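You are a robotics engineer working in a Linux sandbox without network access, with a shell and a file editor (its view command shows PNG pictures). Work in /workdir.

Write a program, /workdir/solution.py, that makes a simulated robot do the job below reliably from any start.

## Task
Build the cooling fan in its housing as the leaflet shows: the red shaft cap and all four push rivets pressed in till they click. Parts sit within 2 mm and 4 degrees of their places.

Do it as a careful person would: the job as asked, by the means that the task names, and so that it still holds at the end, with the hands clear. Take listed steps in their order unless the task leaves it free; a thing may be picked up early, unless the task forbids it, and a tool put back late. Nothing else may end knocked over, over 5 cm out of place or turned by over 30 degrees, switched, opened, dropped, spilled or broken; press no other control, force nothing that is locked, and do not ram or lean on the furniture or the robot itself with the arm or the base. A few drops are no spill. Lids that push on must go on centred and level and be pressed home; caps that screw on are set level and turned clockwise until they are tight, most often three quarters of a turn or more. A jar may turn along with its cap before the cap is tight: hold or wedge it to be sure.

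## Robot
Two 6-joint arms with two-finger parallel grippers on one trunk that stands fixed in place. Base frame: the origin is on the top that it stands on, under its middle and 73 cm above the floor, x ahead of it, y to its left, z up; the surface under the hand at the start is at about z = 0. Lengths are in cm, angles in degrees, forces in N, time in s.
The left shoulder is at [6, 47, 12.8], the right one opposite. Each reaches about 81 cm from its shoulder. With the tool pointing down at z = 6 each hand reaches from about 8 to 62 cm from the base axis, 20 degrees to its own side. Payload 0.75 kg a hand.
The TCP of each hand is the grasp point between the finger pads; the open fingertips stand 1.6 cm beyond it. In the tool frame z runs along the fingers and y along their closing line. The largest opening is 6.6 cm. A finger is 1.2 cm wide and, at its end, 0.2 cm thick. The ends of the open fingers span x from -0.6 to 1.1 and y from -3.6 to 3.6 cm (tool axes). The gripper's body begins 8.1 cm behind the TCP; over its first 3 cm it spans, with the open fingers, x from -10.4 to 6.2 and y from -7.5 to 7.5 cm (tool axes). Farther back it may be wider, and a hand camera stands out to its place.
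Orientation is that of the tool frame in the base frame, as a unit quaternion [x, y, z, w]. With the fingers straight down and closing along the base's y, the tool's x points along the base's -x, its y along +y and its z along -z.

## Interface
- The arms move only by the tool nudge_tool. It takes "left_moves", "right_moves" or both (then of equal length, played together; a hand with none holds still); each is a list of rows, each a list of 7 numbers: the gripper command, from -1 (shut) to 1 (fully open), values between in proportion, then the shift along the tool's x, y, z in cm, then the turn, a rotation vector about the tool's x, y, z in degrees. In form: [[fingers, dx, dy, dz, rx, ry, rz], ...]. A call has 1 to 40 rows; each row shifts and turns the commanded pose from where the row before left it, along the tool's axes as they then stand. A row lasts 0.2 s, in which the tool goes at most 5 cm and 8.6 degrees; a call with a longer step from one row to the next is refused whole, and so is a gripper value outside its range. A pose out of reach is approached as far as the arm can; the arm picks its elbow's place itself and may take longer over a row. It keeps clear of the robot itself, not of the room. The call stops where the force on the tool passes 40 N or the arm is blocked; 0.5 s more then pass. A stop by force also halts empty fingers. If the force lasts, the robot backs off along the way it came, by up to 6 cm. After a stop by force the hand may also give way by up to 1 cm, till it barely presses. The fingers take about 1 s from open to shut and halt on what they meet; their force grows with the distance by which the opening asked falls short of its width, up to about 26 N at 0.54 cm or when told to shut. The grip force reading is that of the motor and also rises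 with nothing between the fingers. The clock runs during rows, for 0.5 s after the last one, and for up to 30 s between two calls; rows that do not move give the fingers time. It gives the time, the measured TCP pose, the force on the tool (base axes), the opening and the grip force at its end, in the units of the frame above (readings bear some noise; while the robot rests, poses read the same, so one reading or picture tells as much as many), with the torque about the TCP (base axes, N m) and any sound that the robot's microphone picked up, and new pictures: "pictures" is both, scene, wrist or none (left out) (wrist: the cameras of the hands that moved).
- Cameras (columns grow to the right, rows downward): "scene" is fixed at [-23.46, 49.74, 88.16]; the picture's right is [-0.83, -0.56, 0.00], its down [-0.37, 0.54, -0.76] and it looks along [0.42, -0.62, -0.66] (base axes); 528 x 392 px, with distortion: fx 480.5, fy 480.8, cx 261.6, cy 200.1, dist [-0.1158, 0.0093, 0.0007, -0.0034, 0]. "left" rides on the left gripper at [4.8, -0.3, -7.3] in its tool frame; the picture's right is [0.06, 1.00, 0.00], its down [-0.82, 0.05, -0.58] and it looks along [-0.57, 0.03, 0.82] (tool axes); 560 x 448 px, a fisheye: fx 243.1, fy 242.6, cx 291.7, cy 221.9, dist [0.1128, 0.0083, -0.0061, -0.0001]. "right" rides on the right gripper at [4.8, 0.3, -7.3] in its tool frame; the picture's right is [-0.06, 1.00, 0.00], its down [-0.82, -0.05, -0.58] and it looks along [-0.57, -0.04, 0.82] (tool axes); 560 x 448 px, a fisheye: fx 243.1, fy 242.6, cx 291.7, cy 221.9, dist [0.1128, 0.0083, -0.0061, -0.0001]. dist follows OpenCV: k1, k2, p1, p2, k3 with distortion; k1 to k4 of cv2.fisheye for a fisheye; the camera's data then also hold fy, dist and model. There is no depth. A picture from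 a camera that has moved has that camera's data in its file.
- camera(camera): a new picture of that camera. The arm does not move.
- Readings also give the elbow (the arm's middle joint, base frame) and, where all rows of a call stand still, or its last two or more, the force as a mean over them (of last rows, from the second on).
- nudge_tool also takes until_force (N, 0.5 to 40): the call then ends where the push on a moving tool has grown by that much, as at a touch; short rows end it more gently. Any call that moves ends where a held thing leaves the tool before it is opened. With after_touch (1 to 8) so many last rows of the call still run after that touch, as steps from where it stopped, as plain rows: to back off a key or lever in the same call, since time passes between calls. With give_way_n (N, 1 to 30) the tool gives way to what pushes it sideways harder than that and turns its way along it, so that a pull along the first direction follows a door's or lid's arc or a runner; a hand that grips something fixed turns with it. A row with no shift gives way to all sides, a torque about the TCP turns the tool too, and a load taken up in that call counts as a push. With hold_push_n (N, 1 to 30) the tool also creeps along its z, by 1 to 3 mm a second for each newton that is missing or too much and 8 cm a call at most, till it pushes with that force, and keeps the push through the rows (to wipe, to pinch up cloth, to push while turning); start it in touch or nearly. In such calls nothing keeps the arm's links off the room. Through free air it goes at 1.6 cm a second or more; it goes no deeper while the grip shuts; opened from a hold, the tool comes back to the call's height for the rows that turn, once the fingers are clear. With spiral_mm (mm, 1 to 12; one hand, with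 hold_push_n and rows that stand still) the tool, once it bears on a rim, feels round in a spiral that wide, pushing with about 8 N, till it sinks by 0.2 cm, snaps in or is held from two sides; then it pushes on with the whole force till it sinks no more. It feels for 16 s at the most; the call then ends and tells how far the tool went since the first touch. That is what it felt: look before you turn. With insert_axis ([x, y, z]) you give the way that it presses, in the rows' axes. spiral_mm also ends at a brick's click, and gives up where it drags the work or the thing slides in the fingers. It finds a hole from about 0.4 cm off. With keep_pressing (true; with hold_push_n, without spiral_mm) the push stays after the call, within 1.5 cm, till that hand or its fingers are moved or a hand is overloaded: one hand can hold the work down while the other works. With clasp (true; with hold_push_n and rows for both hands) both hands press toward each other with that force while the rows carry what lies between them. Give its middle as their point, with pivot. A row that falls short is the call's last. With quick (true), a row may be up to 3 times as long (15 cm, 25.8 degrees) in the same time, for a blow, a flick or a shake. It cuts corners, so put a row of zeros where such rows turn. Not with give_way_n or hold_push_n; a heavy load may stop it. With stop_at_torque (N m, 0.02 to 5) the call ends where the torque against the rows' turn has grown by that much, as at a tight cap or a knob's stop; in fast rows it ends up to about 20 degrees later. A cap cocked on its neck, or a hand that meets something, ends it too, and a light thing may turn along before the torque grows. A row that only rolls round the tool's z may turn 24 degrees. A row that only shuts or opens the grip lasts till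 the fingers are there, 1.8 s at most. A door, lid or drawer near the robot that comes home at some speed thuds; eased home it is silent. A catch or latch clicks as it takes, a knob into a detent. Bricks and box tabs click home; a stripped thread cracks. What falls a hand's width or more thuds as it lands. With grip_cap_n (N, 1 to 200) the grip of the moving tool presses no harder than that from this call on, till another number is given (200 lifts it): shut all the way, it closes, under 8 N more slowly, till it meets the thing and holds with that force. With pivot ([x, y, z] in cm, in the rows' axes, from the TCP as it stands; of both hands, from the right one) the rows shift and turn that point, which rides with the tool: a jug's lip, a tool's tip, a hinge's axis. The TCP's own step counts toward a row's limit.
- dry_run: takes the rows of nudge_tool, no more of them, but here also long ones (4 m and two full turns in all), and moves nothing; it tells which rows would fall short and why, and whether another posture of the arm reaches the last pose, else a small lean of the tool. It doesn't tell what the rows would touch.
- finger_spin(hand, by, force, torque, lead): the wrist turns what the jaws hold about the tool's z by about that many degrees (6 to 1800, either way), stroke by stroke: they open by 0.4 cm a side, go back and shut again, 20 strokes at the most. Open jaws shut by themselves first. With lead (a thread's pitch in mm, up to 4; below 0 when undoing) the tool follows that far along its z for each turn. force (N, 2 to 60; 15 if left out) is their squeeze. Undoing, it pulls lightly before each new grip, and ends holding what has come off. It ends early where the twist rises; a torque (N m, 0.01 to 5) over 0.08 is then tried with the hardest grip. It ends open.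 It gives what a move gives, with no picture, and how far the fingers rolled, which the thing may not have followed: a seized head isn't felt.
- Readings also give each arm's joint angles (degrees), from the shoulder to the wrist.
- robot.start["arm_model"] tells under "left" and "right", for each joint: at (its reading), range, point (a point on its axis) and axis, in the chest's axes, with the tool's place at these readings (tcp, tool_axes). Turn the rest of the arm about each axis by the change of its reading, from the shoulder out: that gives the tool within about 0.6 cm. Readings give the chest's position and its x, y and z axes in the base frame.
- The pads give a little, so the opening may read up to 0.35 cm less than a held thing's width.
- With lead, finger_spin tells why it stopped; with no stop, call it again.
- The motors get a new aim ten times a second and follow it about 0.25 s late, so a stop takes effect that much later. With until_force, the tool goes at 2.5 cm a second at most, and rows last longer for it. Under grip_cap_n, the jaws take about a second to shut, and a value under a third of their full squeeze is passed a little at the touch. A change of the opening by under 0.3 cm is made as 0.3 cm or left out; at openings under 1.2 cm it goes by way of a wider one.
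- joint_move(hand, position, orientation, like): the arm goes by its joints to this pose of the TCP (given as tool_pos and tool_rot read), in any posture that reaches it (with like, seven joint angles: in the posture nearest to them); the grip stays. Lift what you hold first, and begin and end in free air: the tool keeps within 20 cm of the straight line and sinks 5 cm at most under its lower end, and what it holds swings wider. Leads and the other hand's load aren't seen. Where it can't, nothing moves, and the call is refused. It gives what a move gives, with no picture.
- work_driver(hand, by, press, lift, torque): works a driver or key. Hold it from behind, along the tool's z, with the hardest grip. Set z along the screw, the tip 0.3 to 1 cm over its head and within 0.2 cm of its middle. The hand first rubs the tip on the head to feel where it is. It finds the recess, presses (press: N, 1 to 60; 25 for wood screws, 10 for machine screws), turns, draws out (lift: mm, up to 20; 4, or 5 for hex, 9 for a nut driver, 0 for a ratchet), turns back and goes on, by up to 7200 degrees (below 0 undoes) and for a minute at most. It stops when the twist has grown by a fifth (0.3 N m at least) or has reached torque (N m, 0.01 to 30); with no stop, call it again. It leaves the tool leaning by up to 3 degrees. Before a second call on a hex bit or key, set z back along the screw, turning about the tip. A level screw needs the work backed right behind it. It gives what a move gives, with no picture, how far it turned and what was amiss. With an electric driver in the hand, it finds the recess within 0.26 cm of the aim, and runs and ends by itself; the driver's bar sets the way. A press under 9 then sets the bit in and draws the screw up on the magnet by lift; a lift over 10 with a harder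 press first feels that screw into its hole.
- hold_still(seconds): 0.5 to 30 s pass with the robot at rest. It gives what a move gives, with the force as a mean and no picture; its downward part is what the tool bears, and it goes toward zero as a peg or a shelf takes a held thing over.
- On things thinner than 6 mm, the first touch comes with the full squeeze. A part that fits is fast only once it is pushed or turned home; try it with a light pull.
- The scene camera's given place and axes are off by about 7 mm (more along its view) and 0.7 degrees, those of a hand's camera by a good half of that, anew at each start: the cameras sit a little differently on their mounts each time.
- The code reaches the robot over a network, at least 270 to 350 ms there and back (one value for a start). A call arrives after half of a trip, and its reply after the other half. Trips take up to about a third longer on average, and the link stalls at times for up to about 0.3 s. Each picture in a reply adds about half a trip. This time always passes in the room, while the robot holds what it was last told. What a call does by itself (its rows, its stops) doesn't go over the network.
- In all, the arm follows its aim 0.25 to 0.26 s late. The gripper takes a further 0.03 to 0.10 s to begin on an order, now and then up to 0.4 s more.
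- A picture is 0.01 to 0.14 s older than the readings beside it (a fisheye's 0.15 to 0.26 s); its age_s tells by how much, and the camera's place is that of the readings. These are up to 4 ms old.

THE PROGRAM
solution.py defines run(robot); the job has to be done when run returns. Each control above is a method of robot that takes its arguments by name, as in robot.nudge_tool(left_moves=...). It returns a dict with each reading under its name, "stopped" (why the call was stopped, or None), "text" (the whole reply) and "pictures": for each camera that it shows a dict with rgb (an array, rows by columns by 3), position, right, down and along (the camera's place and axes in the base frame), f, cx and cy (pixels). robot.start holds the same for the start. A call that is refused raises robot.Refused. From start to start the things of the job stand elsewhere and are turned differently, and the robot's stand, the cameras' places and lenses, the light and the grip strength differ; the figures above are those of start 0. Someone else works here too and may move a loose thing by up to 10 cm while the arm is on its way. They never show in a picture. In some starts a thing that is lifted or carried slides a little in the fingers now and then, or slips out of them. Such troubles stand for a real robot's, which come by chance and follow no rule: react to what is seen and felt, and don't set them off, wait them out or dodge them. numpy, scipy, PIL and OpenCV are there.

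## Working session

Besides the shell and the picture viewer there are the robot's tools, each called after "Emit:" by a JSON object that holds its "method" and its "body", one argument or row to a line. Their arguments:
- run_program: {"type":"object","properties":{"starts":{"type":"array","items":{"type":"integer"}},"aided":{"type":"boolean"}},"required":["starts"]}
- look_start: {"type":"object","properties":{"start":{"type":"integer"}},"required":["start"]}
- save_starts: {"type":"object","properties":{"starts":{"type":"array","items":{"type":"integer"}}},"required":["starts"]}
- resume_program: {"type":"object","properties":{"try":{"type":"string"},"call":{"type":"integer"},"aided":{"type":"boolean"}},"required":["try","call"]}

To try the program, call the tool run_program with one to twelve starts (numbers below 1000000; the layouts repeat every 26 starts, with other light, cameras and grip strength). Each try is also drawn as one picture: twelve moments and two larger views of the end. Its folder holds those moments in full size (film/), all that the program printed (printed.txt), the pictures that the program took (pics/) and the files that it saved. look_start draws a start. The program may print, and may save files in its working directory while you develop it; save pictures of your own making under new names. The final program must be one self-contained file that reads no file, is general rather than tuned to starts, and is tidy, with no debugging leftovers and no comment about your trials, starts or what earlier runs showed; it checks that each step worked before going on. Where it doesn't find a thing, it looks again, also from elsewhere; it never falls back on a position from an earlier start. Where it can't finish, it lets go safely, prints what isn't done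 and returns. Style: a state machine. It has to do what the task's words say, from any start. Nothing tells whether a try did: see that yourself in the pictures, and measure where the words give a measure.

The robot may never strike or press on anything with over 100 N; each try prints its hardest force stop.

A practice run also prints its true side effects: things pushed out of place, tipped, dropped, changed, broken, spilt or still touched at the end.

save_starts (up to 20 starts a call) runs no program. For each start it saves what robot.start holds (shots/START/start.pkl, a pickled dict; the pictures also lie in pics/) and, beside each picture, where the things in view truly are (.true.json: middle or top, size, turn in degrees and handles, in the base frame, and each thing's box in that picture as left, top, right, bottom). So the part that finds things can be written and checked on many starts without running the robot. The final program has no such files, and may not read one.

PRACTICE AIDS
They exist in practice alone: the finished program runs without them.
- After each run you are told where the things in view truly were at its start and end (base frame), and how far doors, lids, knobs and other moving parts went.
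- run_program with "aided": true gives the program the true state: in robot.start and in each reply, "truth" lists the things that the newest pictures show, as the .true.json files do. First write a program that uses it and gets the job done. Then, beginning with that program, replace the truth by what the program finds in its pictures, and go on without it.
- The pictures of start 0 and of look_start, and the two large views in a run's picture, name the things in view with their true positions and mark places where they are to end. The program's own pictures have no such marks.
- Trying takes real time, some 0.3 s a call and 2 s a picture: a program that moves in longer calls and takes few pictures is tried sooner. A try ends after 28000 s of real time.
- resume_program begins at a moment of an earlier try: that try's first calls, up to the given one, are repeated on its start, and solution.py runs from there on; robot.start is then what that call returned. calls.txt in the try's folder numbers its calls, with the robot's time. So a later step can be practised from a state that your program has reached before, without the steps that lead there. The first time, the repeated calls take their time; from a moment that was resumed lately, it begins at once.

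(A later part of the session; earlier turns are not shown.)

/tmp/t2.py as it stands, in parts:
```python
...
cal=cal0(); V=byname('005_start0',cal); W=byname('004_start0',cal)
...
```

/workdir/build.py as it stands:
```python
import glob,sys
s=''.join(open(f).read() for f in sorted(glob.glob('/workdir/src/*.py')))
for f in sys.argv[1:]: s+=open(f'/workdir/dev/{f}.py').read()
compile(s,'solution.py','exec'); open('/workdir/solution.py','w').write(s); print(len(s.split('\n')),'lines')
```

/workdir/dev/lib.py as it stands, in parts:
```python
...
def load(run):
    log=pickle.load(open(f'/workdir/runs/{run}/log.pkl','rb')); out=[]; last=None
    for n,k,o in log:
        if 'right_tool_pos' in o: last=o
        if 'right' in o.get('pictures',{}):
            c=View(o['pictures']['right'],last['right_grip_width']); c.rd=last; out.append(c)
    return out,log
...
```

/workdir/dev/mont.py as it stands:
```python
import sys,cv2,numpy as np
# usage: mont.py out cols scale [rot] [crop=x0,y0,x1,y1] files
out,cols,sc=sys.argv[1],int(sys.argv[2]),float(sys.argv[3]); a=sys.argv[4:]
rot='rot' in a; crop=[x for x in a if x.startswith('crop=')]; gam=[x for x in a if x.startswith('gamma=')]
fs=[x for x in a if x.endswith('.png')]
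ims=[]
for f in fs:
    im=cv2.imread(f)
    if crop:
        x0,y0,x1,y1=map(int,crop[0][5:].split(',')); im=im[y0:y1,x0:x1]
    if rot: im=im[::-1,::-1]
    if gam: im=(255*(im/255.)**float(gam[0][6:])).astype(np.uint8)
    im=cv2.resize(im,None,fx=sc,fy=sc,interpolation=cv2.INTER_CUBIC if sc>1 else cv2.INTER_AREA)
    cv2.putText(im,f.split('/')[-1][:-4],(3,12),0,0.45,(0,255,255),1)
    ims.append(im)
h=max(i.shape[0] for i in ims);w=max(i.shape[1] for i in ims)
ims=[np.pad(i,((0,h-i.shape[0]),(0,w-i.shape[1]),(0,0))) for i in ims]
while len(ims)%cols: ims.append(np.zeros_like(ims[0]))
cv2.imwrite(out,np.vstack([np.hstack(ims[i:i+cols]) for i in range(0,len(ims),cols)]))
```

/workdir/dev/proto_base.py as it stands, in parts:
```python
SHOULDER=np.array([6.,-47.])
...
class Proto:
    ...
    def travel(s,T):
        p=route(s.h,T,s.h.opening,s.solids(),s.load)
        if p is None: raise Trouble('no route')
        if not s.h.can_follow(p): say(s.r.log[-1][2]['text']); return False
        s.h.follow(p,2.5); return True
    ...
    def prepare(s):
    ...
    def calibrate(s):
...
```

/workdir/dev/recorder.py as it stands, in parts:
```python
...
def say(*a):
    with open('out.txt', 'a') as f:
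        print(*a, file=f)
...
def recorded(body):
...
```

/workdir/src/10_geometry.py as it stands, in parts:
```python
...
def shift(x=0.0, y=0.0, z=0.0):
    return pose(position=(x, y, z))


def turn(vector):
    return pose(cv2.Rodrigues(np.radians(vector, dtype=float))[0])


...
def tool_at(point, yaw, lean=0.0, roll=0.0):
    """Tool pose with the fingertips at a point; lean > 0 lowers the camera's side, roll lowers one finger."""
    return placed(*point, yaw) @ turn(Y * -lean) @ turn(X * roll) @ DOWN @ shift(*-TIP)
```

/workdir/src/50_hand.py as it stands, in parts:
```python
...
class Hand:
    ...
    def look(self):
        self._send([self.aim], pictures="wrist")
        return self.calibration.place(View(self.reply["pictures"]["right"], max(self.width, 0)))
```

```bash
cd /workdir; cat runs/013_start0/out.txt | cut -c1-260; ls runs/013_start0/pics | grep right.png | tr '\n' ' '
```

```text
{'housing': array([29.44, -3.17,  0.  ]), 'rivet0': array([ 24.05, -20.88,   0.65]), 'rivet1': array([19.3 ,  4.53,  0.65]), 'rivet2': array([39.82, -8.  ,  0.65]), 'rivet3': array([ 14.9 , -23.09,   0.65]), 'guard': array([29.44, -3.17,  3.7 ])}
== rivet 0
  go 4 [ 56.95   4.13 122.21  -0.5   52.77 -79.57] cost 0.08 miss [ 0.18  0.3   0.2   0.29 -0.5   0.03]
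  rfit rivet0 4 65 0.93 [-0.11  0.08  0.05  0.16  0.14 -1.31]
  at [ 0.04  0.07 -0.01 -0.17 -0.08 -0.06]
  grip 1.2 25.9 [ 0.04  0.04 -0.04 -0.21 -0.19 -0.16]
  inhand 11 14 0.35 [-0.27  0.28 -0.1   0.02 -1.43 -0.61] width 1.2
  go 14 [ 31.92   8.03 118.43  -0.72  53.45 -71.46] cost 0.26 miss [ 0.02 -0.01  0.05 -0.13  0.04  0.41]
  stage [ 35. -30.] 100.0 0.25994147584498195 [ 53.    33.96 100.16 -36.46  88.89 145.06]
  lower 0.10 [-0.07 -0.05  0.06] [-4.8, -2.7, 1.9] []
  lower -0.05 [0.05 0.05 0.06] [-0.8, -0.9, 5.5] []
  rfit rivet0 19 61 0.87 [ 0.04  0.13  0.09 -0.25 -0.05 -0.19]
  TRUTH staged [('push rivet', [35.3, -30.2, 0.7], -170.0, 90, [-0.1, 1.4]), ('push rivet', [19.6, 4.3, 0.7], -92.0, 90, [0.0, 1.3]), ('push rivet', [39.9, -8.2, 0.7], -178.0, 90, [0.0, 1.3]), ('push rivet', [14.9, -23.2, 0.7], -159.0, 90, [0.0, 1.3])]
  go 23 [ 52.85  31.76  99.19 -36.17  91.49 143.13] cost 0.00 miss [ 0.07  0.02 -0.    0.09  0.24 -0.16]
  rfit rivet0 23 60 0.52 [-0.08  0.03 -0.08  0.42  0.1   5.92]
  at [ 0.03  0.06  0.07  0.25 -0.06 -0.24] [2.9, 4.4, -2.0]
  rfit rivet0 29 57 0.50 [-0.19 -0.08  0.02 -0.26 -0.1   8.63]
  grip 1.2 26.0 [ 0.    0.02  0.05  0.58 -0.23 -0.14]
  inhand 32 10 0.38 [-0.05  0.27  0.    0.15  0.27  0.1 ] width 1.2
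  TRUTH lifted [('push rivet', [35.5, -30.2, 3.7], -161.0, 90, [2.9, 4.5]), ('push rivet', [19.6, 4.3, 0.7], -92.0, 90, [0.0, 1.3]), ('push rivet', [39.9, -8.2, 0.7], -178.0, 90, [0.0, 1.3]), ('push rivet', [14.9, -23.2, 0.7], -159.0, 90, [0.0, 1.3])]
  go 35 [45.25 41.89 60.57 37.68 77.87 96.45] cost 0.12 miss [-0.23 -0.26 -0.12 -0.15  0.23  0.18]
  inhand 35 12 0.57 [-0.01 -0.2  -0.05 -0.06 -0.83 -0.01] width 1.2
  refit guard 35 91 0.88 [ 0.08  0.17 -0.27  0.1   0.09 -0.3 ]
   hole [35.49  1.43  3.98]
  settled 3 [-0.04 -0.01 -0.08] [-0.06 -0.11  0.28]
  inhand 39 16 0.64 [0.1  0.13 0.04 0.03 0.2  0.02] width 1.2
  refit guard 39 94 0.91 [ 0.07  0.14 -0.28  0.09  0.14 -0.29]
   hole [35.47  1.4   3.97]
  settled 2 [ 0.   -0.01  0.04] [ 0.25  0.25 -0.05]
  TRUTH above [('finger guard', [29.9, -3.1, 4.9], -8.0, 0, [3.5, 6.2]), ('push rivet', [35.6, 1.2, 5.1], -71.0, 8, [4.0, 6.3]), ('push rivet', [19.6, 4.3, 0.7], -92.0, 90, [0.0, 1.3]), ('push rivet', [39.9, -8.2, 0.7], -178.0, 90, [0.0, 1.3]), ('push rivet', 
  lower 1.10 [0.1  0.09 1.21] [3.7, 4.4, 3.9] []
  lower 0.80 [0.21 0.11 0.93] [-2.6, -2.2, 1.2] []
  lower 0.50 [0.13 0.05 0.63] [1.7, 0.7, 5.5] []
  lower 0.30 [0.13 0.05 0.62] [2.1, 0.7, 6.0] []
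  TRUTH held [('push rivet', [35.7, 1.2, 4.2], -71.0, 6, [3.1, 5.4]), ('push rivet', [19.6, 4.3, 0.7], -92.0, 90, [0.0, 1.3]), ('push rivet', [39.9, -8.2, 0.7], -178.0, 90, [0.0, 1.3]), ('push rivet', [14.9, -23.2, 0.7], -159.0, 90, [0.0, 1.3])]
  press 3 [ 0.12 -0.01  0.4 ] [-2.0, 0.6, 9.2] []
  press 6 [ 0.13 -0.07  0.29] [-0.6, 3.3, 14.3] ['heard: snap']
  eased [ 0.09 -0.05  0.28] [-0.8, -1.3, 4.1]
  TRUTH done [('fan housing', [29.8, -3.2, 2.1], 82.0, 0, [0.0, 4.2]), ('push rivet', [35.7, 1.2, 4.0], -71.0, 0, [2.9, 5.0]), ('push rivet', [19.6, 4.3, 0.7], -92.0, 90, [0.0, 1.3]), ('push rivet', [39.9, -8.2, 0.7], -178.0, 90, [0.0, 1.3]), ('push rivet', [1
== rivet 1
  go 58 [ 68.04  -5.27 134.18  -0.41  50.73  43.81] cost 0.02 miss [ 0.25  0.19  0.03 -0.1  -0.15 -0.31]
  rfit rivet3 58 62 0.89 [-0.14  0.11  0.02 -0.09  0.18 -1.6 ]
  at [ 0.02 -0.02 -0.02 -0.24 -0.08  0.11]
  grip 1.2 26.5 [ 0.01 -0.07 -0.07 -0.38  0.01 -0.03]
  inhand 64 14 0.40 [ 0.1   0.04  0.26  0.01 -0.77  0.03] width 1.2
  go 67 [ 54.03  10.15 115.1   -0.55  54.13  70.67] cost 0.35 miss [ 0.2  -0.01  0.18  0.3  -0.29  0.12]
  stage [ 26. -18.] -19.999999999999993 0.3528345364880555 [  32.08   34.13   99.82   39.54   86.78 -148.77]
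  lower 0.10 [ 0.08 -0.1   0.1 ] [-2.7, -4.2, 1.7] []
  lower -0.05 [0.01 0.02 0.01] [1.3, 1.1, 4.0] []
  rfit rivet3 72 60 0.86 [ 0.05  0.19  0.02  0.07  0.19 -0.56]
  TRUTH staged [('push rivet', [35.7, 1.2, 4.0], -71.0, 0, [2.9, 5.0]), ('push rivet', [19.6, 4.3, 0.7], -92.0, 90, [0.0, 1.3]), ('push rivet', [39.9, -8.2, 0.7], -178.0, 90, [0.0, 1.3]), ('push rivet', [26.2, -17.9, 0.7], 70.0, 90, [-0.1, 1.4])]
  go 76 [  32.11   31.31   99.75   40.03   88.67 -146.95] cost 0.00 miss [-0.05  0.02  0.17  0.38 -0.09  0.08]
  rfit rivet3 76 75 0.65 [-0.05  0.02  0.13 -0.07 -0.2   0.4 ]
  at [ 0.    0.01 -0.01  0.3   0.35 -0.37] [5.2, 2.1, -2.9]
  rfit rivet3 82 80 0.65 [ 0.04 -0.02 -0.11  0.09  0.24 -0.26]
  grip 1.2 26.2 [-0.07 -0.02 -0.06  0.45  0.32 -0.32]
  inhand 85 9 0.45 [ 0.    0.11 -0.01 -0.02 -0.58 -0.01] width 1.2
  TRUTH lifted [('push rivet', [35.7, 1.2, 4.0], -71.0, 0, [2.9, 5.0]), ('push rivet', [19.6, 4.3, 0.7], -92.0, 90, [0.0, 1.3]), ('push rivet', [39.9, -8.2, 0.7], -178.0, 90, [0.0, 1.3]), ('push rivet', [26.4, -17.9, 3.7], 75.0, 89, [2.9, 4.5])]
  go 89 [55.17 31.27 79.47 39.08 65.8  84.22] cost 0.08 miss [-0.04 -0.18 -0.03 -0.24  0.12  0.08]
  inhand 89 12 0.39 [-0.07  0.14 -0.02  0.09 -0.46  0.07] width 1.2
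  refit guard 89 70 0.83 [-0.09 -0.01 -0.29 -0.22 -0.21 -0.51]
   hole [24.94  2.8   3.93]
  settled 2 [ 0.01 -0.04 -0.1 ] [-0.26  0.28 -0.01]
  inhand 92 11 0.65 [ 0.09 -0.19 -0.01 -0.13 -0.72 -0.1 ] width 1.2
  refit guard 92 56 0.79 [-0.07 -0.02 -0.25 -0.02 -0.04 -0.53]
   hole [24.97  2.79  3.99]
  settled 4 [-0.06  0.01 -0.07] [ 0.04 -0.18 -0.35]
  TRUTH above [('finger guard', [29.7, -3.3, 4.9], -8.0, 0, [3.5, 6.2]), ('push rivet', [35.7, 1.2, 4.0], -71.0, 0, [2.9, 5.0]), ('push rivet', [19.6, 4.3, 0.7], -92.0, 90, [0.0, 1.3]), ('push rivet', [39.9, -8.2, 0.7], -178.0, 90, [0.0, 1.3]), ('push rivet', 
  lower 1.10 [-0.01  0.03  1.12] [-4.1, -5.2, 0.2] []
  lower 0.80 [0.08 0.06 0.85] [0.0, -1.4, 2.4] []
  lower 0.50 [0.09 0.07 0.73] [-0.4, -2.5, 4.5] []
  lower 0.30 [0.11 0.04 0.41] [0.9, 2.3, 2.0] []
  TRUTH held [('push rivet', [35.7, 1.2, 4.0], -71.0, 0, [2.9, 5.0]), ('push rivet', [19.6, 4.3, 0.7], -92.0, 90, [0.0, 1.3]), ('push rivet', [39.9, -8.2, 0.7], -178.0, 90, [0.0, 1.3]), ('push rivet', [25.3, 2.8, 4.2], -59.0, 2, [3.1, 5.3])]
  press 3 [0.06 0.02 0.24] [0.2, 1.0, 8.5] []
  press 6 [ 0.06 -0.02  0.21] [-0.1, 3.5, 12.6] []
  press 9 [ 0.09 -0.14  0.17] [0.5, 4.8, 15.5] []
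  press 12 [ 0.14 -0.2   0.09] [1.5, 8.0, 18.7] ['heard: snap']
  eased [-0.02 -0.13  0.11] [-0.3, -3.0, 1.9]
  TRUTH done [('fan housing', [29.7, -3.3, 2.1], 83.0, 0, [0.0, 4.2]), ('push rivet', [35.6, 1.3, 4.0], -70.0, 0, [2.9, 5.0]), ('push rivet', [19.6, 4.3, 0.7], -92.0, 90, [0.0, 1.3]), ('push rivet', [39.9, -8.2, 0.7], -178.0, 90, [0.0, 1.3]), ('push rivet', [2
170_right.png 174_right.png 182_right.png 191_right.png 195_right.png 202_right.png 205_right.png 209_right.png 213_right.png 216_right.png 221_right.png 226_right.png 229_right.png 233_right.png 240_right.png 249_right.png 253_right.png 260_right.png 263_right.png 267_right.png 271_right.png 276_right.png 281_right.png 288_right.png 291_right.png 
```

```bash
cd /workdir/runs/013_start0/pics && python /workdir/dev/mont.py /tmp/a.png 4 2.4 rot gamma=0.8 crop=210,120,370,280 174_right.png 182_right.png 195_right.png 202_right.png 205_right.png 209_right.png 216_right.png 221_right.png 226_right.png 229_right.png 260_right.png 263_right.png 267_right.png 276_right.png 281_right.png 291_right.png
```

```text
(no output)
```

View /tmp/a.png

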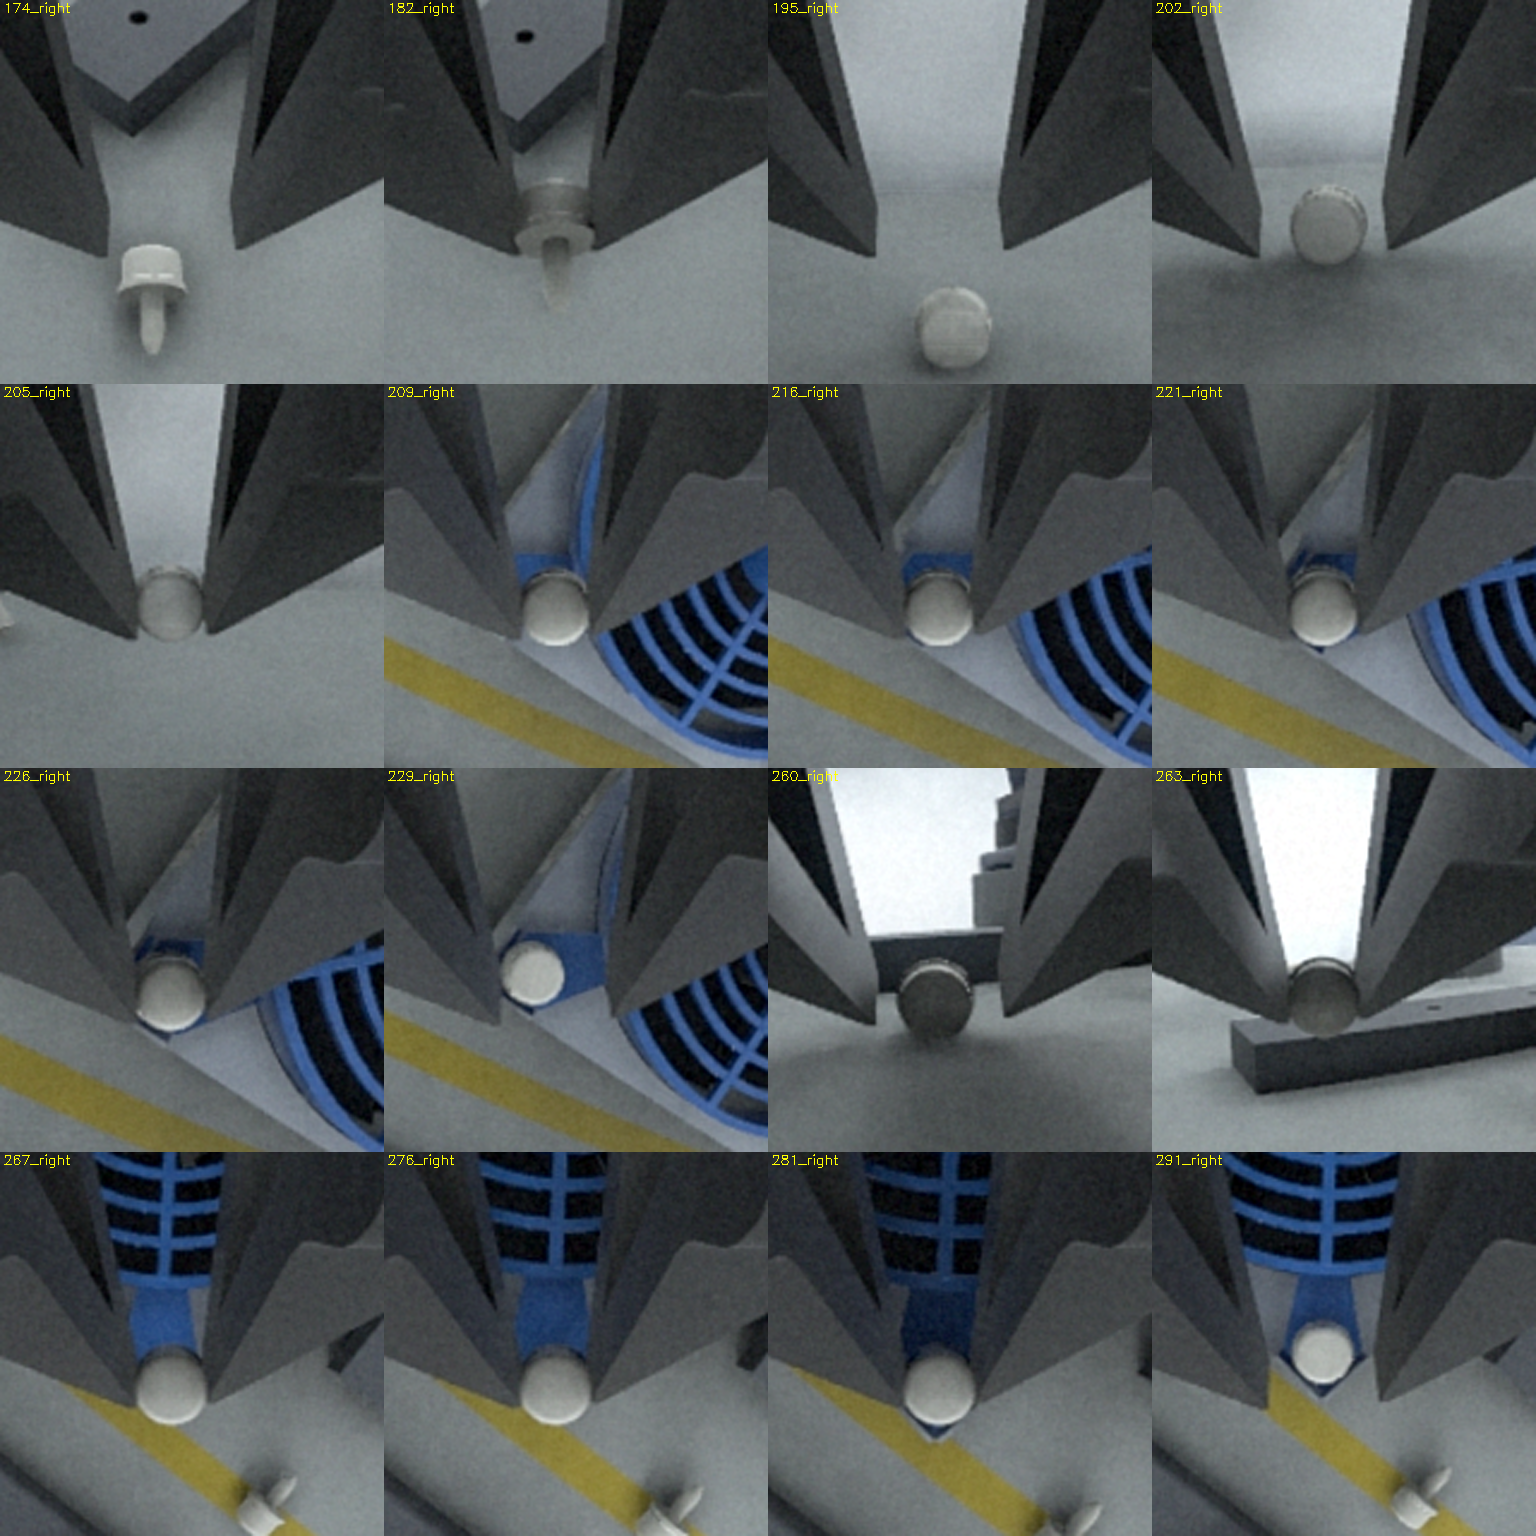

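```bash
cd /workdir && python - <<'EOF'
import pickle
log=pickle.load(open('runs/013_start0/log.pkl','rb'))
for i,(n,k,o) in enumerate(log):
    if o.get('pictures') and i>0:
        r=[(t['centre'],t['yaw'],t['tilt'],t['foot_top_z']) for t in o['truth'] if t['name']=='push rivet' and t['centre'][:2] not in ([19.6,4.3],[39.9,-8.2])]
        print(i,r)
print(log[50][2]['text'][-200:]); print([k for k in log[4][2]['truth'][0]])
EOF
cat runs/013_start0/pics/216_right.json | head -50; ls runs/013_start0/pics | head
```

```text
4 [([24.3, -21.1, 0.7], -47.0, 90, [0.0, 1.3]), ([14.9, -23.2, 0.7], -159.0, 90, [0.0, 1.3])]
11 [([24.4, -20.9, 3.9], -135.0, 90, [3.2, 4.6]), ([14.9, -23.2, 0.7], -159.0, 90, [0.0, 1.3])]
19 [([35.3, -30.2, 0.7], -170.0, 90, [-0.1, 1.4]), ([14.9, -23.2, 0.7], -159.0, 90, [0.0, 1.3])]
23 [([35.3, -30.2, 0.7], -170.0, 90, [-0.1, 1.4]), ([14.9, -23.2, 0.7], -159.0, 90, [0.0, 1.3])]
29 [([35.3, -30.2, 0.7], -170.0, 90, [-0.1, 1.4]), ([14.9, -23.2, 0.7], -159.0, 90, [0.0, 1.3])]
32 [([35.5, -30.2, 3.7], -161.0, 90, [2.9, 4.5]), ([14.9, -23.2, 0.7], -159.0, 90, [0.0, 1.3])]
35 [([35.2, 0.9, 6.8], -71.0, 9, [5.7, 8.0]), ([14.9, -23.2, 0.7], -159.0, 90, [0.0, 1.3])]
39 [([35.6, 1.4, 5.4], -71.0, 8, [4.3, 6.6]), ([14.9, -23.2, 0.7], -159.0, 90, [0.0, 1.3])]
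42 [([35.6, 1.2, 5.1], -71.0, 8, [4.0, 6.3]), ([14.9, -23.2, 0.7], -159.0, 90, [0.0, 1.3])]
47 [([35.7, 1.2, 4.2], -71.0, 6, [3.1, 5.4]), ([14.9, -23.2, 0.7], -159.0, 90, [0.0, 1.3])]
51 [([35.7, 1.2, 4.0], -72.0, 2, [2.9, 5.1]), ([14.9, -23.2, 0.7], -159.0, 90, [0.0, 1.3])]
54 [([35.7, 1.2, 4.0], -71.0, 0, [2.9, 5.0]), ([14.9, -23.2, 0.7], -159.0, 90, [0.0, 1.3])]
58 [([35.7, 1.2, 4.0], -71.0, 0, [2.9, 5.0]), ([14.9, -23.2, 0.7], -159.0, 90, [0.0, 1.3])]
64 [([35.7, 1.2, 4.0], -71.0, 0, [2.9, 5.0]), ([15.0, -22.8, 4.1], -131.0, 89, [3.4, 4.8])]
72 [([35.7, 1.2, 4.0], -71.0, 0, [2.9, 5.0]), ([26.2, -17.9, 0.7], 70.0, 90, [-0.1, 1.4])]
76 [([35.7, 1.2, 4.0], -71.0, 0, [2.9, 5.0]), ([26.2, -17.9, 0.7], 70.0, 90, [-0.1, 1.4])]
82 [([35.7, 1.2, 4.0], -71.0, 0, [2.9, 5.0]), ([26.2, -17.9, 0.7], 70.0, 90, [-0.1, 1.4])]
85 [([35.7, 1.2, 4.0], -71.0, 0, [2.9, 5.0]), ([26.4, -17.9, 3.7], 75.0, 89, [2.9, 4.5])]
89 [([35.7, 1.2, 4.0], -71.0, 0, [2.9, 5.0]), ([25.1, 2.5, 7.1], -58.0, 2, [6.0, 8.2])]
92 [([35.7, 1.2, 4.0], -71.0, 0, [2.9, 5.0]), ([25.0, 2.6, 5.6], -59.0, 2, [4.6, 6.7])]
97 [([35.7, 1.2, 4.0], -71.0, 0, [2.9, 5.0]), ([25.1, 2.8, 5.3], -59.0, 3, [4.2, 6.4])]
102 [([35.7, 1.2, 4.0], -71.0, 0, [2.9, 5.0]), ([25.3, 2.8, 4.2], -59.0, 2, [3.1, 5.3])]
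108 [([35.6, 1.3, 4.0], -70.0, 0, [2.9, 5.0]), ([25.2, 2.6, 4.0], -56.0, 0, [2.9, 5.0])]
111 [([35.6, 1.3, 4.0], -70.0, 0, [2.9, 5.0]), ([25.1, 2.6, 4.0], -56.0, 0, [2.9, 5.0])]
.1]
right_elbow: [23.9, -29.11, 29.99]
right joints allow a turn about the tool's z of: [80.0, -260.0]
chest position: [0.0, -0.0, 12.8]
chest axes: [[1.0, 0.0, 0.0], [0.0, 1.0, 0.0], [0.0, 0.0, 1.0]]
['name', 'centre', 'size', 'yaw', 'tilt', 'foot_top_z']
{"position": [37.82, 0.67, 15.49], "right": [0.8593, 0.4901, -0.1461], "down": [0.491, -0.8706, -0.0325], "along": [-0.1432, -0.0437, -0.9887], "f": 243.1, "cx": 291.7, "cy": 221.9, "fy": 242.6, "dist": [0.1128, 0.0083, -0.0061, -0.0001], "model": "fisheye", "age_s": 0.161}170_right.json
170_right.png
174_right.json
174_right.png
182_right.json
182_right.png
191_right.json
191_right.png
195_right.json
195_right.png
```

```bash
cd /workdir && cat > dev/surv1.py <<'EOF'
SURVEY=[(15,24,0),(60,24,0),(72,38,0),(42,38,0),(10,38,0),(25,48,15),(50,48,15),(72,48,15)]
def body(r):
    p=Proto(r); p.prepare(); h=p.h
    for az,rad,lean in SURVEY:
        T=shift(*SHOULDER,0)@turn(Z*az)@tool_at([rad,0,22],0,lean)
        say('survey',az,rad,p.travel(T),h.joints); p.look()
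    p.calibrate()
    pickle.dump((p.cal.given_mount,p.cal.mount,p.cal.offsets,p.toCal),open('cal.pkl','wb'))
run=recorded(body)
EOF
python build.py recorder proto_base surv1
```

```text
1051 lines
```

Emit:
{"method": "run_program", "body": {
  "starts": [1,6,13,19,24],
  "aided": true
}}

```text
start 1: the program ran to its end; ended at 140 s after 66 calls; force stops 0; side effects: none; picture: runs/014_start1/film.png
truly, at the start (base frame, cm): fan housing middle [36.0, -10.5, 2.1], turned -90.0 degrees; fan rotor middle [38.8, -25.9, 1.2], turned -76.0 degrees; finger guard middle [37.0, -42.3, 1.4], turned 120.0 degrees; shaft cap middle [10.3, -18.9, 0.6], turned -50.0 degrees; push rivet middle [15.5, -20.0, 0.7], turned 73.0 degrees; push rivet middle [45.2, -1.1, 0.7], turned 149.0 degrees; push rivet middle [35.7, -1.2, 0.7], turned -90.0 degrees; push rivet middle [27.8, -12.8, 0.7], turned -54.0 degrees; pink parts pad middle [35.0, 50.5, 0.6], turned -90.0 degrees; cooling fan leaflet middle [60.2, -33.9, 13.3], turned -86.0 degrees; power board leaflet middle [62.4, 30.0, 13.3], turned -90.0 degrees; rivet rack middle [24.0, -14.0, 0.8], turned -90.0 degrees; contact tip rack middle [26.0, 75.5, 0.6], turned -90.0 degrees; control card middle [41.5, 12.9, 3.2], turned 180.0 degrees; cartridge fuse middle [33.5, 12.8, 1.7], turned -90.0 degrees; cartridge fuse middle [27.5, 12.8, 1.7], turned -90.0 degrees
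truly, at the end (base frame, cm): fan housing middle [36.0, -10.5, 2.1], turned -90.0 degrees; fan rotor middle [38.8, -25.9, 1.2], turned -76.0 degrees; finger guard middle [37.0, -42.3, 1.4], turned 120.0 degrees; shaft cap middle [10.3, -18.9, 0.6], turned -50.0 degrees; push rivet middle [15.5, -20.0, 0.7], turned 73.0 degrees; push rivet middle [45.2, -1.1, 0.7], turned 149.0 degrees; push rivet middle [35.7, -1.2, 0.7], turned -90.0 degrees; push rivet middle [27.8, -12.8, 0.7], turned -54.0 degrees; rivet rack middle [24.0, -14.0, 0.8], turned -90.0 degrees; finned rectifier middle [42.0, 6.3, 3.0], turned 0.0 degrees; board transformer middle [34.0, 6.2, 2.9], turned 0.0 degrees; pink parts pad middle [35.0, 50.5, 0.6], turned -90.0 degrees; terminal block middle [27.0, 6.2, 2.0], turned -90.0 degrees; grey parts pad middle [35.0, 9.5, 1.1], turned -90.0 degrees; control card middle [41.5, 12.9, 3.2], turned 180.0 degrees; cooling fan leaflet middle [60.2, -33.9, 13.3], turned -86.0 degrees

start 6: the program ran to its end; ended at 145 s after 67 calls; force stops 0; side effects: none; picture: runs/014_start6/film.png
truly, at the start (base frame, cm): fan housing middle [37.0, -10.9, 2.1], turned 92.0 degrees; fan rotor middle [35.8, -26.5, 1.2], turned -83.0 degrees; finger guard middle [27.7, -45.0, 1.4], turned 154.0 degrees; shaft cap middle [41.4, -39.4, 0.6], turned 128.0 degrees; push rivet middle [14.4, -11.5, 0.7], turned 101.0 degrees; push rivet middle [18.0, -16.1, 0.7], turned -130.0 degrees; push rivet middle [44.7, -1.3, 0.7], turned -35.0 degrees; board transformer middle [34.0, 6.2, 2.9], turned 0.0 degrees; terminal block middle [27.0, 6.2, 2.0], turned -90.0 degrees; cartridge fuse middle [27.5, 12.8, 1.7], turned -90.0 degrees; finned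 rectifier middle [42.0, 6.3, 3.0], turned 0.0 degrees; grey parts pad middle [35.0, 9.5, 1.1], turned -90.0 degrees; cartridge fuse middle [33.5, 12.8, 1.7], turned -90.0 degrees; control card middle [41.5, 12.9, 3.2], turned 180.0 degrees; rivet rack middle [24.0, -14.0, 0.8], turned -90.0 degrees; cooling fan leaflet middle [59.8, -28.1, 13.3], turned -90.0 degrees
truly, at the end (base frame, cm): fan housing middle [37.0, -10.9, 2.1], turned 92.0 degrees; fan rotor middle [35.8, -26.5, 1.2], turned -83.0 degrees; finger guard middle [27.7, -45.0, 1.4], turned 154.0 degrees; shaft cap middle [41.4, -39.4, 0.6], turned 128.0 degrees; push rivet middle [14.4, -11.5, 0.7], turned 101.0 degrees; push rivet middle [18.0, -16.1, 0.7], turned -130.0 degrees; push rivet middle [44.7, -1.3, 0.7], turned -35.0 degrees; push rivet middle [45.4, -21.7, 0.7], turned -82.0 degrees; rivet rack middle [24.0, -14.0, 0.8], turned -90.0 degrees; board transformer middle [34.0, 6.2, 2.9], turned 0.0 degrees; terminal block middle [27.0, 6.2, 2.0], turned -90.0 degrees; finned rectifier middle [42.0, 6.3, 3.0], turned 0.0 degrees; grey parts pad middle [35.0, 9.5, 1.1], turned -90.0 degrees; cartridge fuse middle [27.5, 12.8, 1.7], turned -90.0 degrees; cartridge fuse middle [33.5, 12.8, 1.7], turned -90.0 degrees; control card middle [41.5, 12.9, 3.2], turned 180.0 degrees

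start 13: the program ran to its end; ended at 131 s after 65 calls; force stops 0; side effects: none; picture: runs/014_start13/film.png
truly, at the start (base frame, cm): fan housing middle [42.7, -6.4, 2.1], turned 89.0 degrees; fan rotor middle [41.3, -20.8, 1.2], turned -98.0 degrees; finger guard middle [42.3, -37.0, 1.4], turned 107.0 degrees; shaft cap middle [17.4, -25.0, 0.6], turned 91.0 degrees; push rivet middle [29.3, -12.8, 0.7], turned 101.0 degrees; push rivet middle [30.0, -25.0, 0.7], turned 101.0 degrees; push rivet middle [26.2, 4.0, 0.7], turned 59.0 degrees; push rivet middle [30.9, -2.2, 0.7], turned 90.0 degrees; board transformer middle [34.0, 11.2, 2.9], turned 0.0 degrees; finned rectifier middle [42.0, 11.3, 3.0], turned 0.0 degrees; terminal block middle [27.0, 11.2, 2.0], turned -90.0 degrees; control card middle [41.5, 17.9, 3.2], turned 180.0 degrees; grey parts pad middle [35.0, 14.5, 1.1], turned -90.0 degrees; cartridge fuse middle [33.5, 17.8, 1.7], turned -90.0 degrees; cartridge fuse middle [27.5, 17.8, 1.7], turned -90.0 degrees; rivet rack middle [24.0, -9.0, 0.8], turned -90.0 degrees
truly, at the end (base frame, cm): fan housing middle [42.7, -6.4, 2.1], turned 89.0 degrees; fan rotor middle [41.3, -20.8, 1.2], turned -98.0 degrees; finger guard middle [42.3, -37.0, 1.4], turned 107.0 degrees; shaft cap middle [17.4, -25.0, 0.6], turned 91.0 degrees; push rivet middle [29.3, -12.8, 0.7], turned 101.0 degrees; push rivet middle [30.0, -25.0, 0.7], turned 101.0 degrees; push rivet middle [26.2, 4.0, 0.7], turned 59.0 degrees; push rivet middle [30.9, -2.2, 0.7], turned 90.0 degrees; rivet rack middle [24.0, -9.0, 0.8], turned -90.0 degrees; board transformer middle [34.0, 11.2, 2.9], turned 0.0 degrees; finned rectifier middle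 [42.0, 11.3, 3.0], turned 0.0 degrees; terminal block middle [27.0, 11.2, 2.0], turned -90.0 degrees; grey parts pad middle [35.0, 14.5, 1.1], turned -90.0 degrees; control card middle [41.5, 17.9, 3.2], turned 180.0 degrees; cartridge fuse middle [33.5, 17.8, 1.7], turned -90.0 degrees; cartridge fuse middle [27.5, 17.8, 1.7], turned -90.0 degrees

start 19: the program ran to its end; ended at 27 s after 17 calls; force stops 0; side effects: none; picture: runs/014_start19/film.png
truly, at the start (base frame, cm): fan housing middle [29.7, -1.2, 2.1], turned -96.0 degrees; fan rotor middle [36.4, -15.2, 1.2], turned -91.0 degrees; finger guard middle [35.7, -45.3, 1.4], turned 70.0 degrees; shaft cap middle [28.0, -13.0, 0.6], turned -172.0 degrees; push rivet middle [11.3, -8.7, 0.7], turned 58.0 degrees; push rivet middle [29.7, -31.9, 0.7], turned -149.0 degrees; push rivet middle [14.4, -34.4, 0.7], turned 138.0 degrees; push rivet middle [10.1, 0.4, 0.7], turned -122.0 degrees; board transformer middle [29.0, 11.2, 2.9], turned 0.0 degrees; finned rectifier middle [37.0, 11.3, 3.0], turned 0.0 degrees; terminal block middle [22.0, 11.2, 2.0], turned -90.0 degrees; rivet rack middle [19.0, -9.0, 0.8], turned -90.0 degrees; grey parts pad middle [30.0, 14.5, 1.1], turned -90.0 degrees; control card middle [36.5, 17.9, 3.2], turned 180.0 degrees; cartridge fuse middle [28.5, 17.8, 1.7], turned -90.0 degrees; cartridge fuse middle [22.5, 17.8, 1.7], turned -90.0 degrees
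truly, at the end (base frame, cm): fan housing middle [29.7, -1.2, 2.1], turned -96.0 degrees; fan rotor middle [36.4, -15.2, 1.2], turned -91.0 degrees; finger guard middle [35.7, -45.3, 1.4], turned 70.0 degrees; shaft cap middle [28.0, -13.0, 0.6], turned -172.0 degrees; push rivet middle [11.3, -8.7, 0.7], turned 58.0 degrees; push rivet middle [29.7, -31.9, 0.7], turned -149.0 degrees; push rivet middle [14.4, -34.4, 0.7], turned 138.0 degrees; push rivet middle [10.1, 0.4, 0.7], turned -122.0 degrees; power board leaflet middle [57.4, 35.0, 13.3], turned -90.0 degrees; rivet rack middle [19.0, -9.0, 0.8], turned -90.0 degrees; pink parts pad middle [30.0, 55.5, 0.6], turned -90.0 degrees; control card middle [36.5, 17.9, 3.2], turned 180.0 degrees; cartridge fuse middle [28.5, 17.8, 1.7], turned -90.0 degrees; cartridge fuse middle [22.5, 17.8, 1.7], turned -90.0 degrees; grey parts pad middle [30.0, 14.5, 1.1], turned -90.0 degrees; finned rectifier middle [37.0, 11.3, 3.0], turned 0.0 degrees
EXCEPTION  in follow
    self._send([*aims, aims[-1]])
    ~~~~~~~~~~^^^^^^^^^^^^^^^^^^^
  File "solution.py", line 718, in _send
    raise Trouble(self.reply["stopped"] or "a move fell short")
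<run_path>.Trouble: stopped in row 11 (right hand): the arm was blocked; the commanded pose is now the measured one

start 24: the program ran to its end; ended at 139 s after 67 calls; force stops 0; side effects: none; picture: runs/014_start24/film.png
truly, at the start (base frame, cm): fan housing middle [36.6, -4.0, 2.1], turned -87.0 degrees; fan rotor middle [39.5, -18.4, 1.2], turned -85.0 degrees; finger guard middle [24.7, -34.3, 1.4], turned -106.0 degrees; shaft cap middle [42.6, -38.3, 0.6], turned 144.0 degrees; push rivet middle [45.9, -6.4, 0.7], turned -130.0 degrees; push rivet middle [27.0, -11.5, 0.7], turned -79.0 degrees; push rivet middle [17.6, -10.7, 0.7], turned 149.0 degrees; push rivet middle [26.6, 5.1, 0.7], turned -12.0 degrees; board transformer middle [34.0, 11.2, 2.9], turned 0.0 degrees; terminal block middle [27.0, 11.2, 2.0], turned -90.0 degrees; rivet rack middle [24.0, -9.0, 0.8], turned -90.0 degrees; finned rectifier middle [42.0, 11.3, 3.0], turned 0.0 degrees; grey parts pad middle [35.0, 14.5, 1.1], turned -90.0 degrees; cartridge fuse middle [27.5, 17.8, 1.7], turned -90.0 degrees; cartridge fuse middle [33.5, 17.8, 1.7], turned -90.0 degrees; control card middle [41.5, 17.9, 3.2], turned 180.0 degrees
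truly, at the end (base frame, cm): fan housing middle [36.6, -4.0, 2.1], turned -87.0 degrees; fan rotor middle [39.5, -18.4, 1.2], turned -85.0 degrees; finger guard middle [24.7, -34.3, 1.4], turned -106.0 degrees; shaft cap middle [42.6, -38.3, 0.6], turned 144.0 degrees; push rivet middle [45.9, -6.4, 0.7], turned -130.0 degrees; push rivet middle [27.0, -11.5, 0.7], turned -79.0 degrees; push rivet middle [17.6, -10.7, 0.7], turned 149.0 degrees; push rivet middle [26.6, 5.1, 0.7], turned -12.0 degrees; rivet rack middle [24.0, -9.0, 0.8], turned -90.0 degrees; board transformer middle [34.0, 11.2, 2.9], turned 0.0 degrees; terminal block middle [27.0, 11.2, 2.0], turned -90.0 degrees; finned rectifier middle [42.0, 11.3, 3.0], turned 0.0 degrees; grey parts pad middle [35.0, 14.5, 1.1], turned -90.0 degrees; cartridge fuse middle [33.5, 17.8, 1.7], turned -90.0 degrees; cartridge fuse middle [27.5, 17.8, 1.7], turned -90.0 degrees; control card middle [41.5, 17.9, 3.2], turned 180.0 degrees
```

```bash
cd /workdir; for d in runs/014*; do echo $d; grep -E "^(cal|fingers|Trace|.*Error|REF)" $d/out.txt | cut -c1-150 | sed -n '1,2p;$p'; done; grep survey runs/014_start1/out.txt
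```

```text
runs/014_start1
fingers True
cal 38 240 0.94 [ 0.2  -0.17  0.11 -0.7  -0.26  1.  ] [ 0.    0.09  0.03  0.65 -0.5   0.  ]
cal 66 250 0.93 [ 0.04 -0.06 -0.01  0.08  0.09  0.03] [-0.    0.15 -0.09  0.39 -0.38  1.01]
runs/014_start13
fingers True
cal 39 214 0.90 [-0.3   0.53  0.2   2.25  1.23 -5.63] [ 0.05  0.1   0.15 -1.45  0.25 -1.68]
cal 65 231 0.93 [-0.04 -0.03  0.    0.12  0.04  0.05] [ 0.    0.15 -0.12 -0.72  0.71 -5.33]
runs/014_start19
fingers True
Traceback (most recent call last):
Traceback (most recent call last):
runs/014_start24
fingers True
cal 39 218 0.90 [ 0.2   0.62  0.18  0.54 -2.52  1.93] [ 0.   -0.09  0.01  1.45  1.92  0.58]
cal 67 230 0.91 [-0.   -0.01  0.01 -0.08 -0.09  0.02] [-0.    0.14 -0.38  0.79  2.23  2.  ]
runs/014_start6
fingers True
cal 39 241 0.96 [-0.65 -0.75  0.31 -0.54  3.19 -1.21] [-0.    0.26  0.04 -2.16 -2.7   0.02]
cal 67 226 0.90 [-0.07  0.04  0.02  0.03  0.41  0.04] [ 0.    0.2   0.1  -1.98 -2.63 -1.03]
survey 15 24 True [ 15.17 -22.51 110.58  -0.17  91.49  -0.01]
survey 60 24 True [ 59.82 -21.49 110.54   0.18  91.5   -0.28]
survey 72 38 True [71.88  4.42 82.73  0.   92.85  0.11]
survey 42 38 True [41.94  4.54 83.05 -0.23 92.12  0.09]
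survey 10 38 True [ 9.83  4.68 82.9  -0.09 92.66  0.19]
survey 25 48 True [25.16 13.44 71.84 -0.01 79.89  0.01]
survey 50 48 True [50.2  13.39 72.35 -0.13 79.36 -0.03]
survey 72 48 True [72.19 13.15 72.24 -0.14 79.21  0.01]
```

```bash
cd /workdir && cat runs/014_start19/out.txt | head -8 | cut -c1-200; python - <<'EOF'
import pickle
log=pickle.load(open('/workdir/runs/014_start19/log.pkl','rb'))
print(log[0][2]['left_tool_pos'],log[0][2]['left_joint angles'],log[0][2]['right_tool_pos'])
print(log[-2][2]['text'][:300]); print(log[-1][2]['text']); print([[round(x,1) for x in r] for r in log[-1][1]['right_moves'][:3]],len(log[-1][1]['right_moves']))
for s in range(26):
    st=pickle.load(open(f'/workdir/shots/{s}/start.pkl','rb')); print(s,st['left_tool_pos'],st['right_tool_pos'],end=' | ')
EOF
```

```text
fingers True
['housing', 'rotor', 'guard', 'cap', 'rivet0', 'rivet1', 'rivet2', 'rivet3']
survey 15 24 True [ 14.67 -22.81 111.32  -0.03  91.26  -0.15]
Traceback (most recent call last):
  File "solution.py", line 904, in run
    try: body(r)
         ~~~~^^^
  File "solution.py", line 1047, in body
[28.79, -0.53, 21.79] [64.4, 47.7, 0.0, 16.2, 0.1, 117.4, 63.9] [36.18, -40.94, 30.23]
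every row is in reach
t: 26.9
left_tool_pos: [35.02, 39.93, 25.39]
left_tool_rot: [0.001, 1.0, 0.003, -0.009]
left_ft_force: [1.4, 0.1, 1.5]
left_ft_torque: [0.02, 0.06, -0.01]
left_grip_width: 6.59
left_grasp_force: 0.1
left_joint angles: [13.7, -10.6, 0.0, 96.9, 0.0, 94.9, 13.6]
left_elbow: [6.28, 46.9, 43.38]
right_tool_pos: [21.38, -28.17, 23.49]
right_tool_rot: [-0.429, 0.903, -0.001, -0.003]
right_ft_force: [2.5, 3.1, -0.1]
right_ft_torque: [0.07, -0.03, -0.07]
right_grip_width: 6.59
right_grasp_force: 0.0
right_joint angles: [50.7, -21.6, 0.0, 110.5, 0.1, 91.6, -0.1]
right_elbow: [2.51, -51.29, 42.88]
right joints allow a turn about the tool's z of: [170.0, -170.0]
the right upper arm leant on something, up to 35 N
chest position: [-0.01, -0.01, 12.8]
chest axes: [[1.0, 0.0, 0.0], [0.0, 1.0, 0.0], [0.0, 0.0, 1.0]]
stops so far: 1
stopped in row 11 (right hand): the arm was blocked; the commanded pose is now the measured one
[[1.0, -0.3, 2.0, -0.2, -0.2, -0.4, -4.4], [1.0, 0.0, 1.9, -0.0, -0.1, 0.0, -4.5], [1.0, 0.0, 1.9, -0.0, -0.1, 0.0, -4.5]] 11
0 [39.44, 47.19, 20.18] [33.55, -46.15, 31.89] | 1 [39.59, 47.12, 25.62] [34.49, -41.21, 26.33] | 2 [39.52, 46.92, 23.73] [33.53, -45.79, 24.42] | 3 [39.65, 47.1, 29.82] [29.29, -29.91, 30.52] | 4 [39.69, 46.89, 28.75] [29.46, -37.56, 29.37] | 5 [39.44, 47.12, 20.2] [30.87, -33.79, 32.88] | 6 [28.77, 0.64, 21.91] [32.82, -34.74, 24.83] | 7 [39.46, 46.89, 20.22] [27.06, -32.0, 35.02] | 8 [39.47, 47.11, 20.21] [30.43, -36.68, 33.71] | 9 [28.7, 1.52, 21.95] [33.16, -31.0, 27.74] | 10 [35.01, 3.78, 21.93] [32.48, -36.1, 25.83] | 11 [39.44, 46.85, 20.15] [31.69, -44.09, 32.6] | 12 [39.64, 47.12, 28.78] [35.06, -37.07, 29.51] | 13 [34.7, 6.22, 21.98] [33.67, -30.24, 27.2] | 14 [39.45, 46.98, 20.22] [35.28, -37.04, 31.46] | 15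 [39.43, 46.95, 20.21] [32.35, -45.66, 31.6] | 16 [39.47, 46.89, 20.19] [27.67, -31.38, 33.19] | 17 [34.77, 5.64, 21.95] [43.31, -39.53, 22.19] | 18 [35.11, 3.14, 21.96] [27.36, -31.77, 33.29] | 19 [28.79, -0.53, 21.79] [36.18, -40.94, 30.23] | 20 [39.69, 46.79, 29.77] [37.66, -44.92, 30.44] | 21 [28.73, -0.06, 21.94] [31.69, -33.28, 27.16] | 22 [39.43, 47.14, 20.19] [30.29, -40.05, 34.39] | 23 [28.8, -0.45, 22.38] [38.31, -40.14, 29.31] | 24 [28.75, 1.03, 21.85] [34.63, -30.26, 24.83] | 25 [28.75, 1.32, 21.86] [38.38, -37.56, 22.22] | 
```

View /workdir/runs/014_start19/film.png

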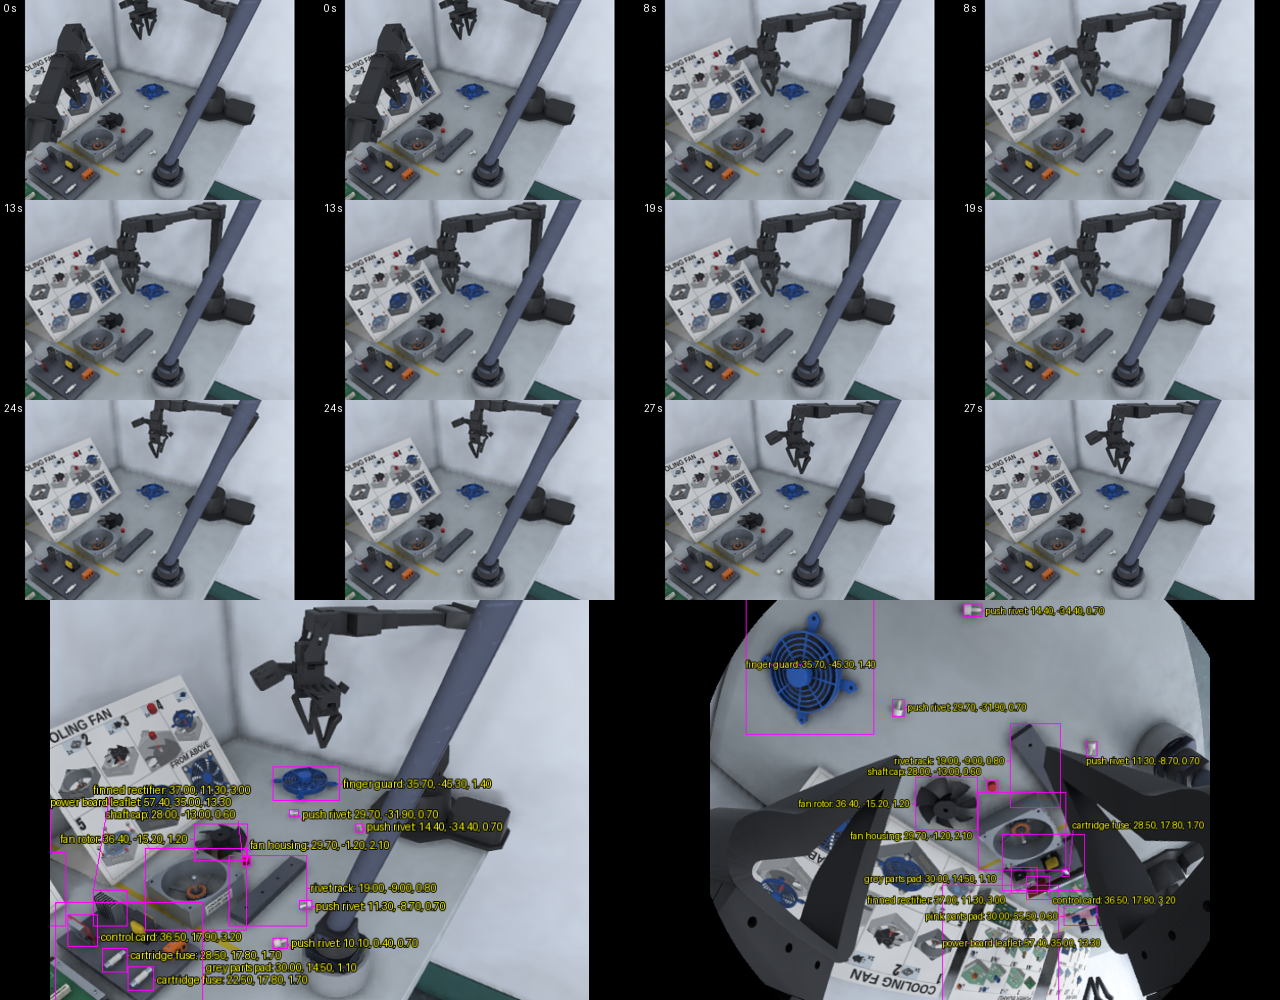

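```bash
cd /workdir && cat > /tmp/w.py <<'EOF'
import cv2,json,numpy as np,sys
ims=[]
for s in (0,1,6,13,19,24,3,9,23,25):
    c=json.load(open(f'/workdir/shots/{s}/pics/000_scene.json')); im=cv2.imread(f'/workdir/shots/{s}/pics/000_scene.png')
    R=np.array([c['right'],c['down'],c['along']]); xs=np.arange(75,-15,-.25); ys=np.arange(-25,-85,-.25)
    P=np.stack(np.broadcast_arrays(xs[:,None],ys[None,:],0.),-1).reshape(-1,3); Q=(P-c['position'])@R.T
    K=np.array([[c['f'],0,c['cx']],[0,c['fy'],c['cy']],[0,0,1]]); u=cv2.projectPoints(Q,np.zeros(3),np.zeros(3),K,np.array(c['dist']))[0].reshape(len(xs),len(ys),2).astype(np.float32)
    o=cv2.remap(im,u[...,0],u[...,1],cv2.INTER_LINEAR); o=np.clip((o.astype(float)-60)*1.7,0,255).astype(np.uint8)
    for y in (-50,-55,-60,-65,-70): j=int((-25-y)*4); o[::8,j]=(0,0,255); cv2.putText(o,str(-y),(j-8,355),0,.3,(0,0,255),1)
    cv2.putText(o,str(s),(3,15),0,.5,(0,0,255),1); ims.append(o)
cv2.imwrite('/tmp/a.png',np.vstack([np.hstack(ims[:5]),np.hstack(ims[5:])]))
EOF
python /tmp/w.py
```

```text
(no output)
```

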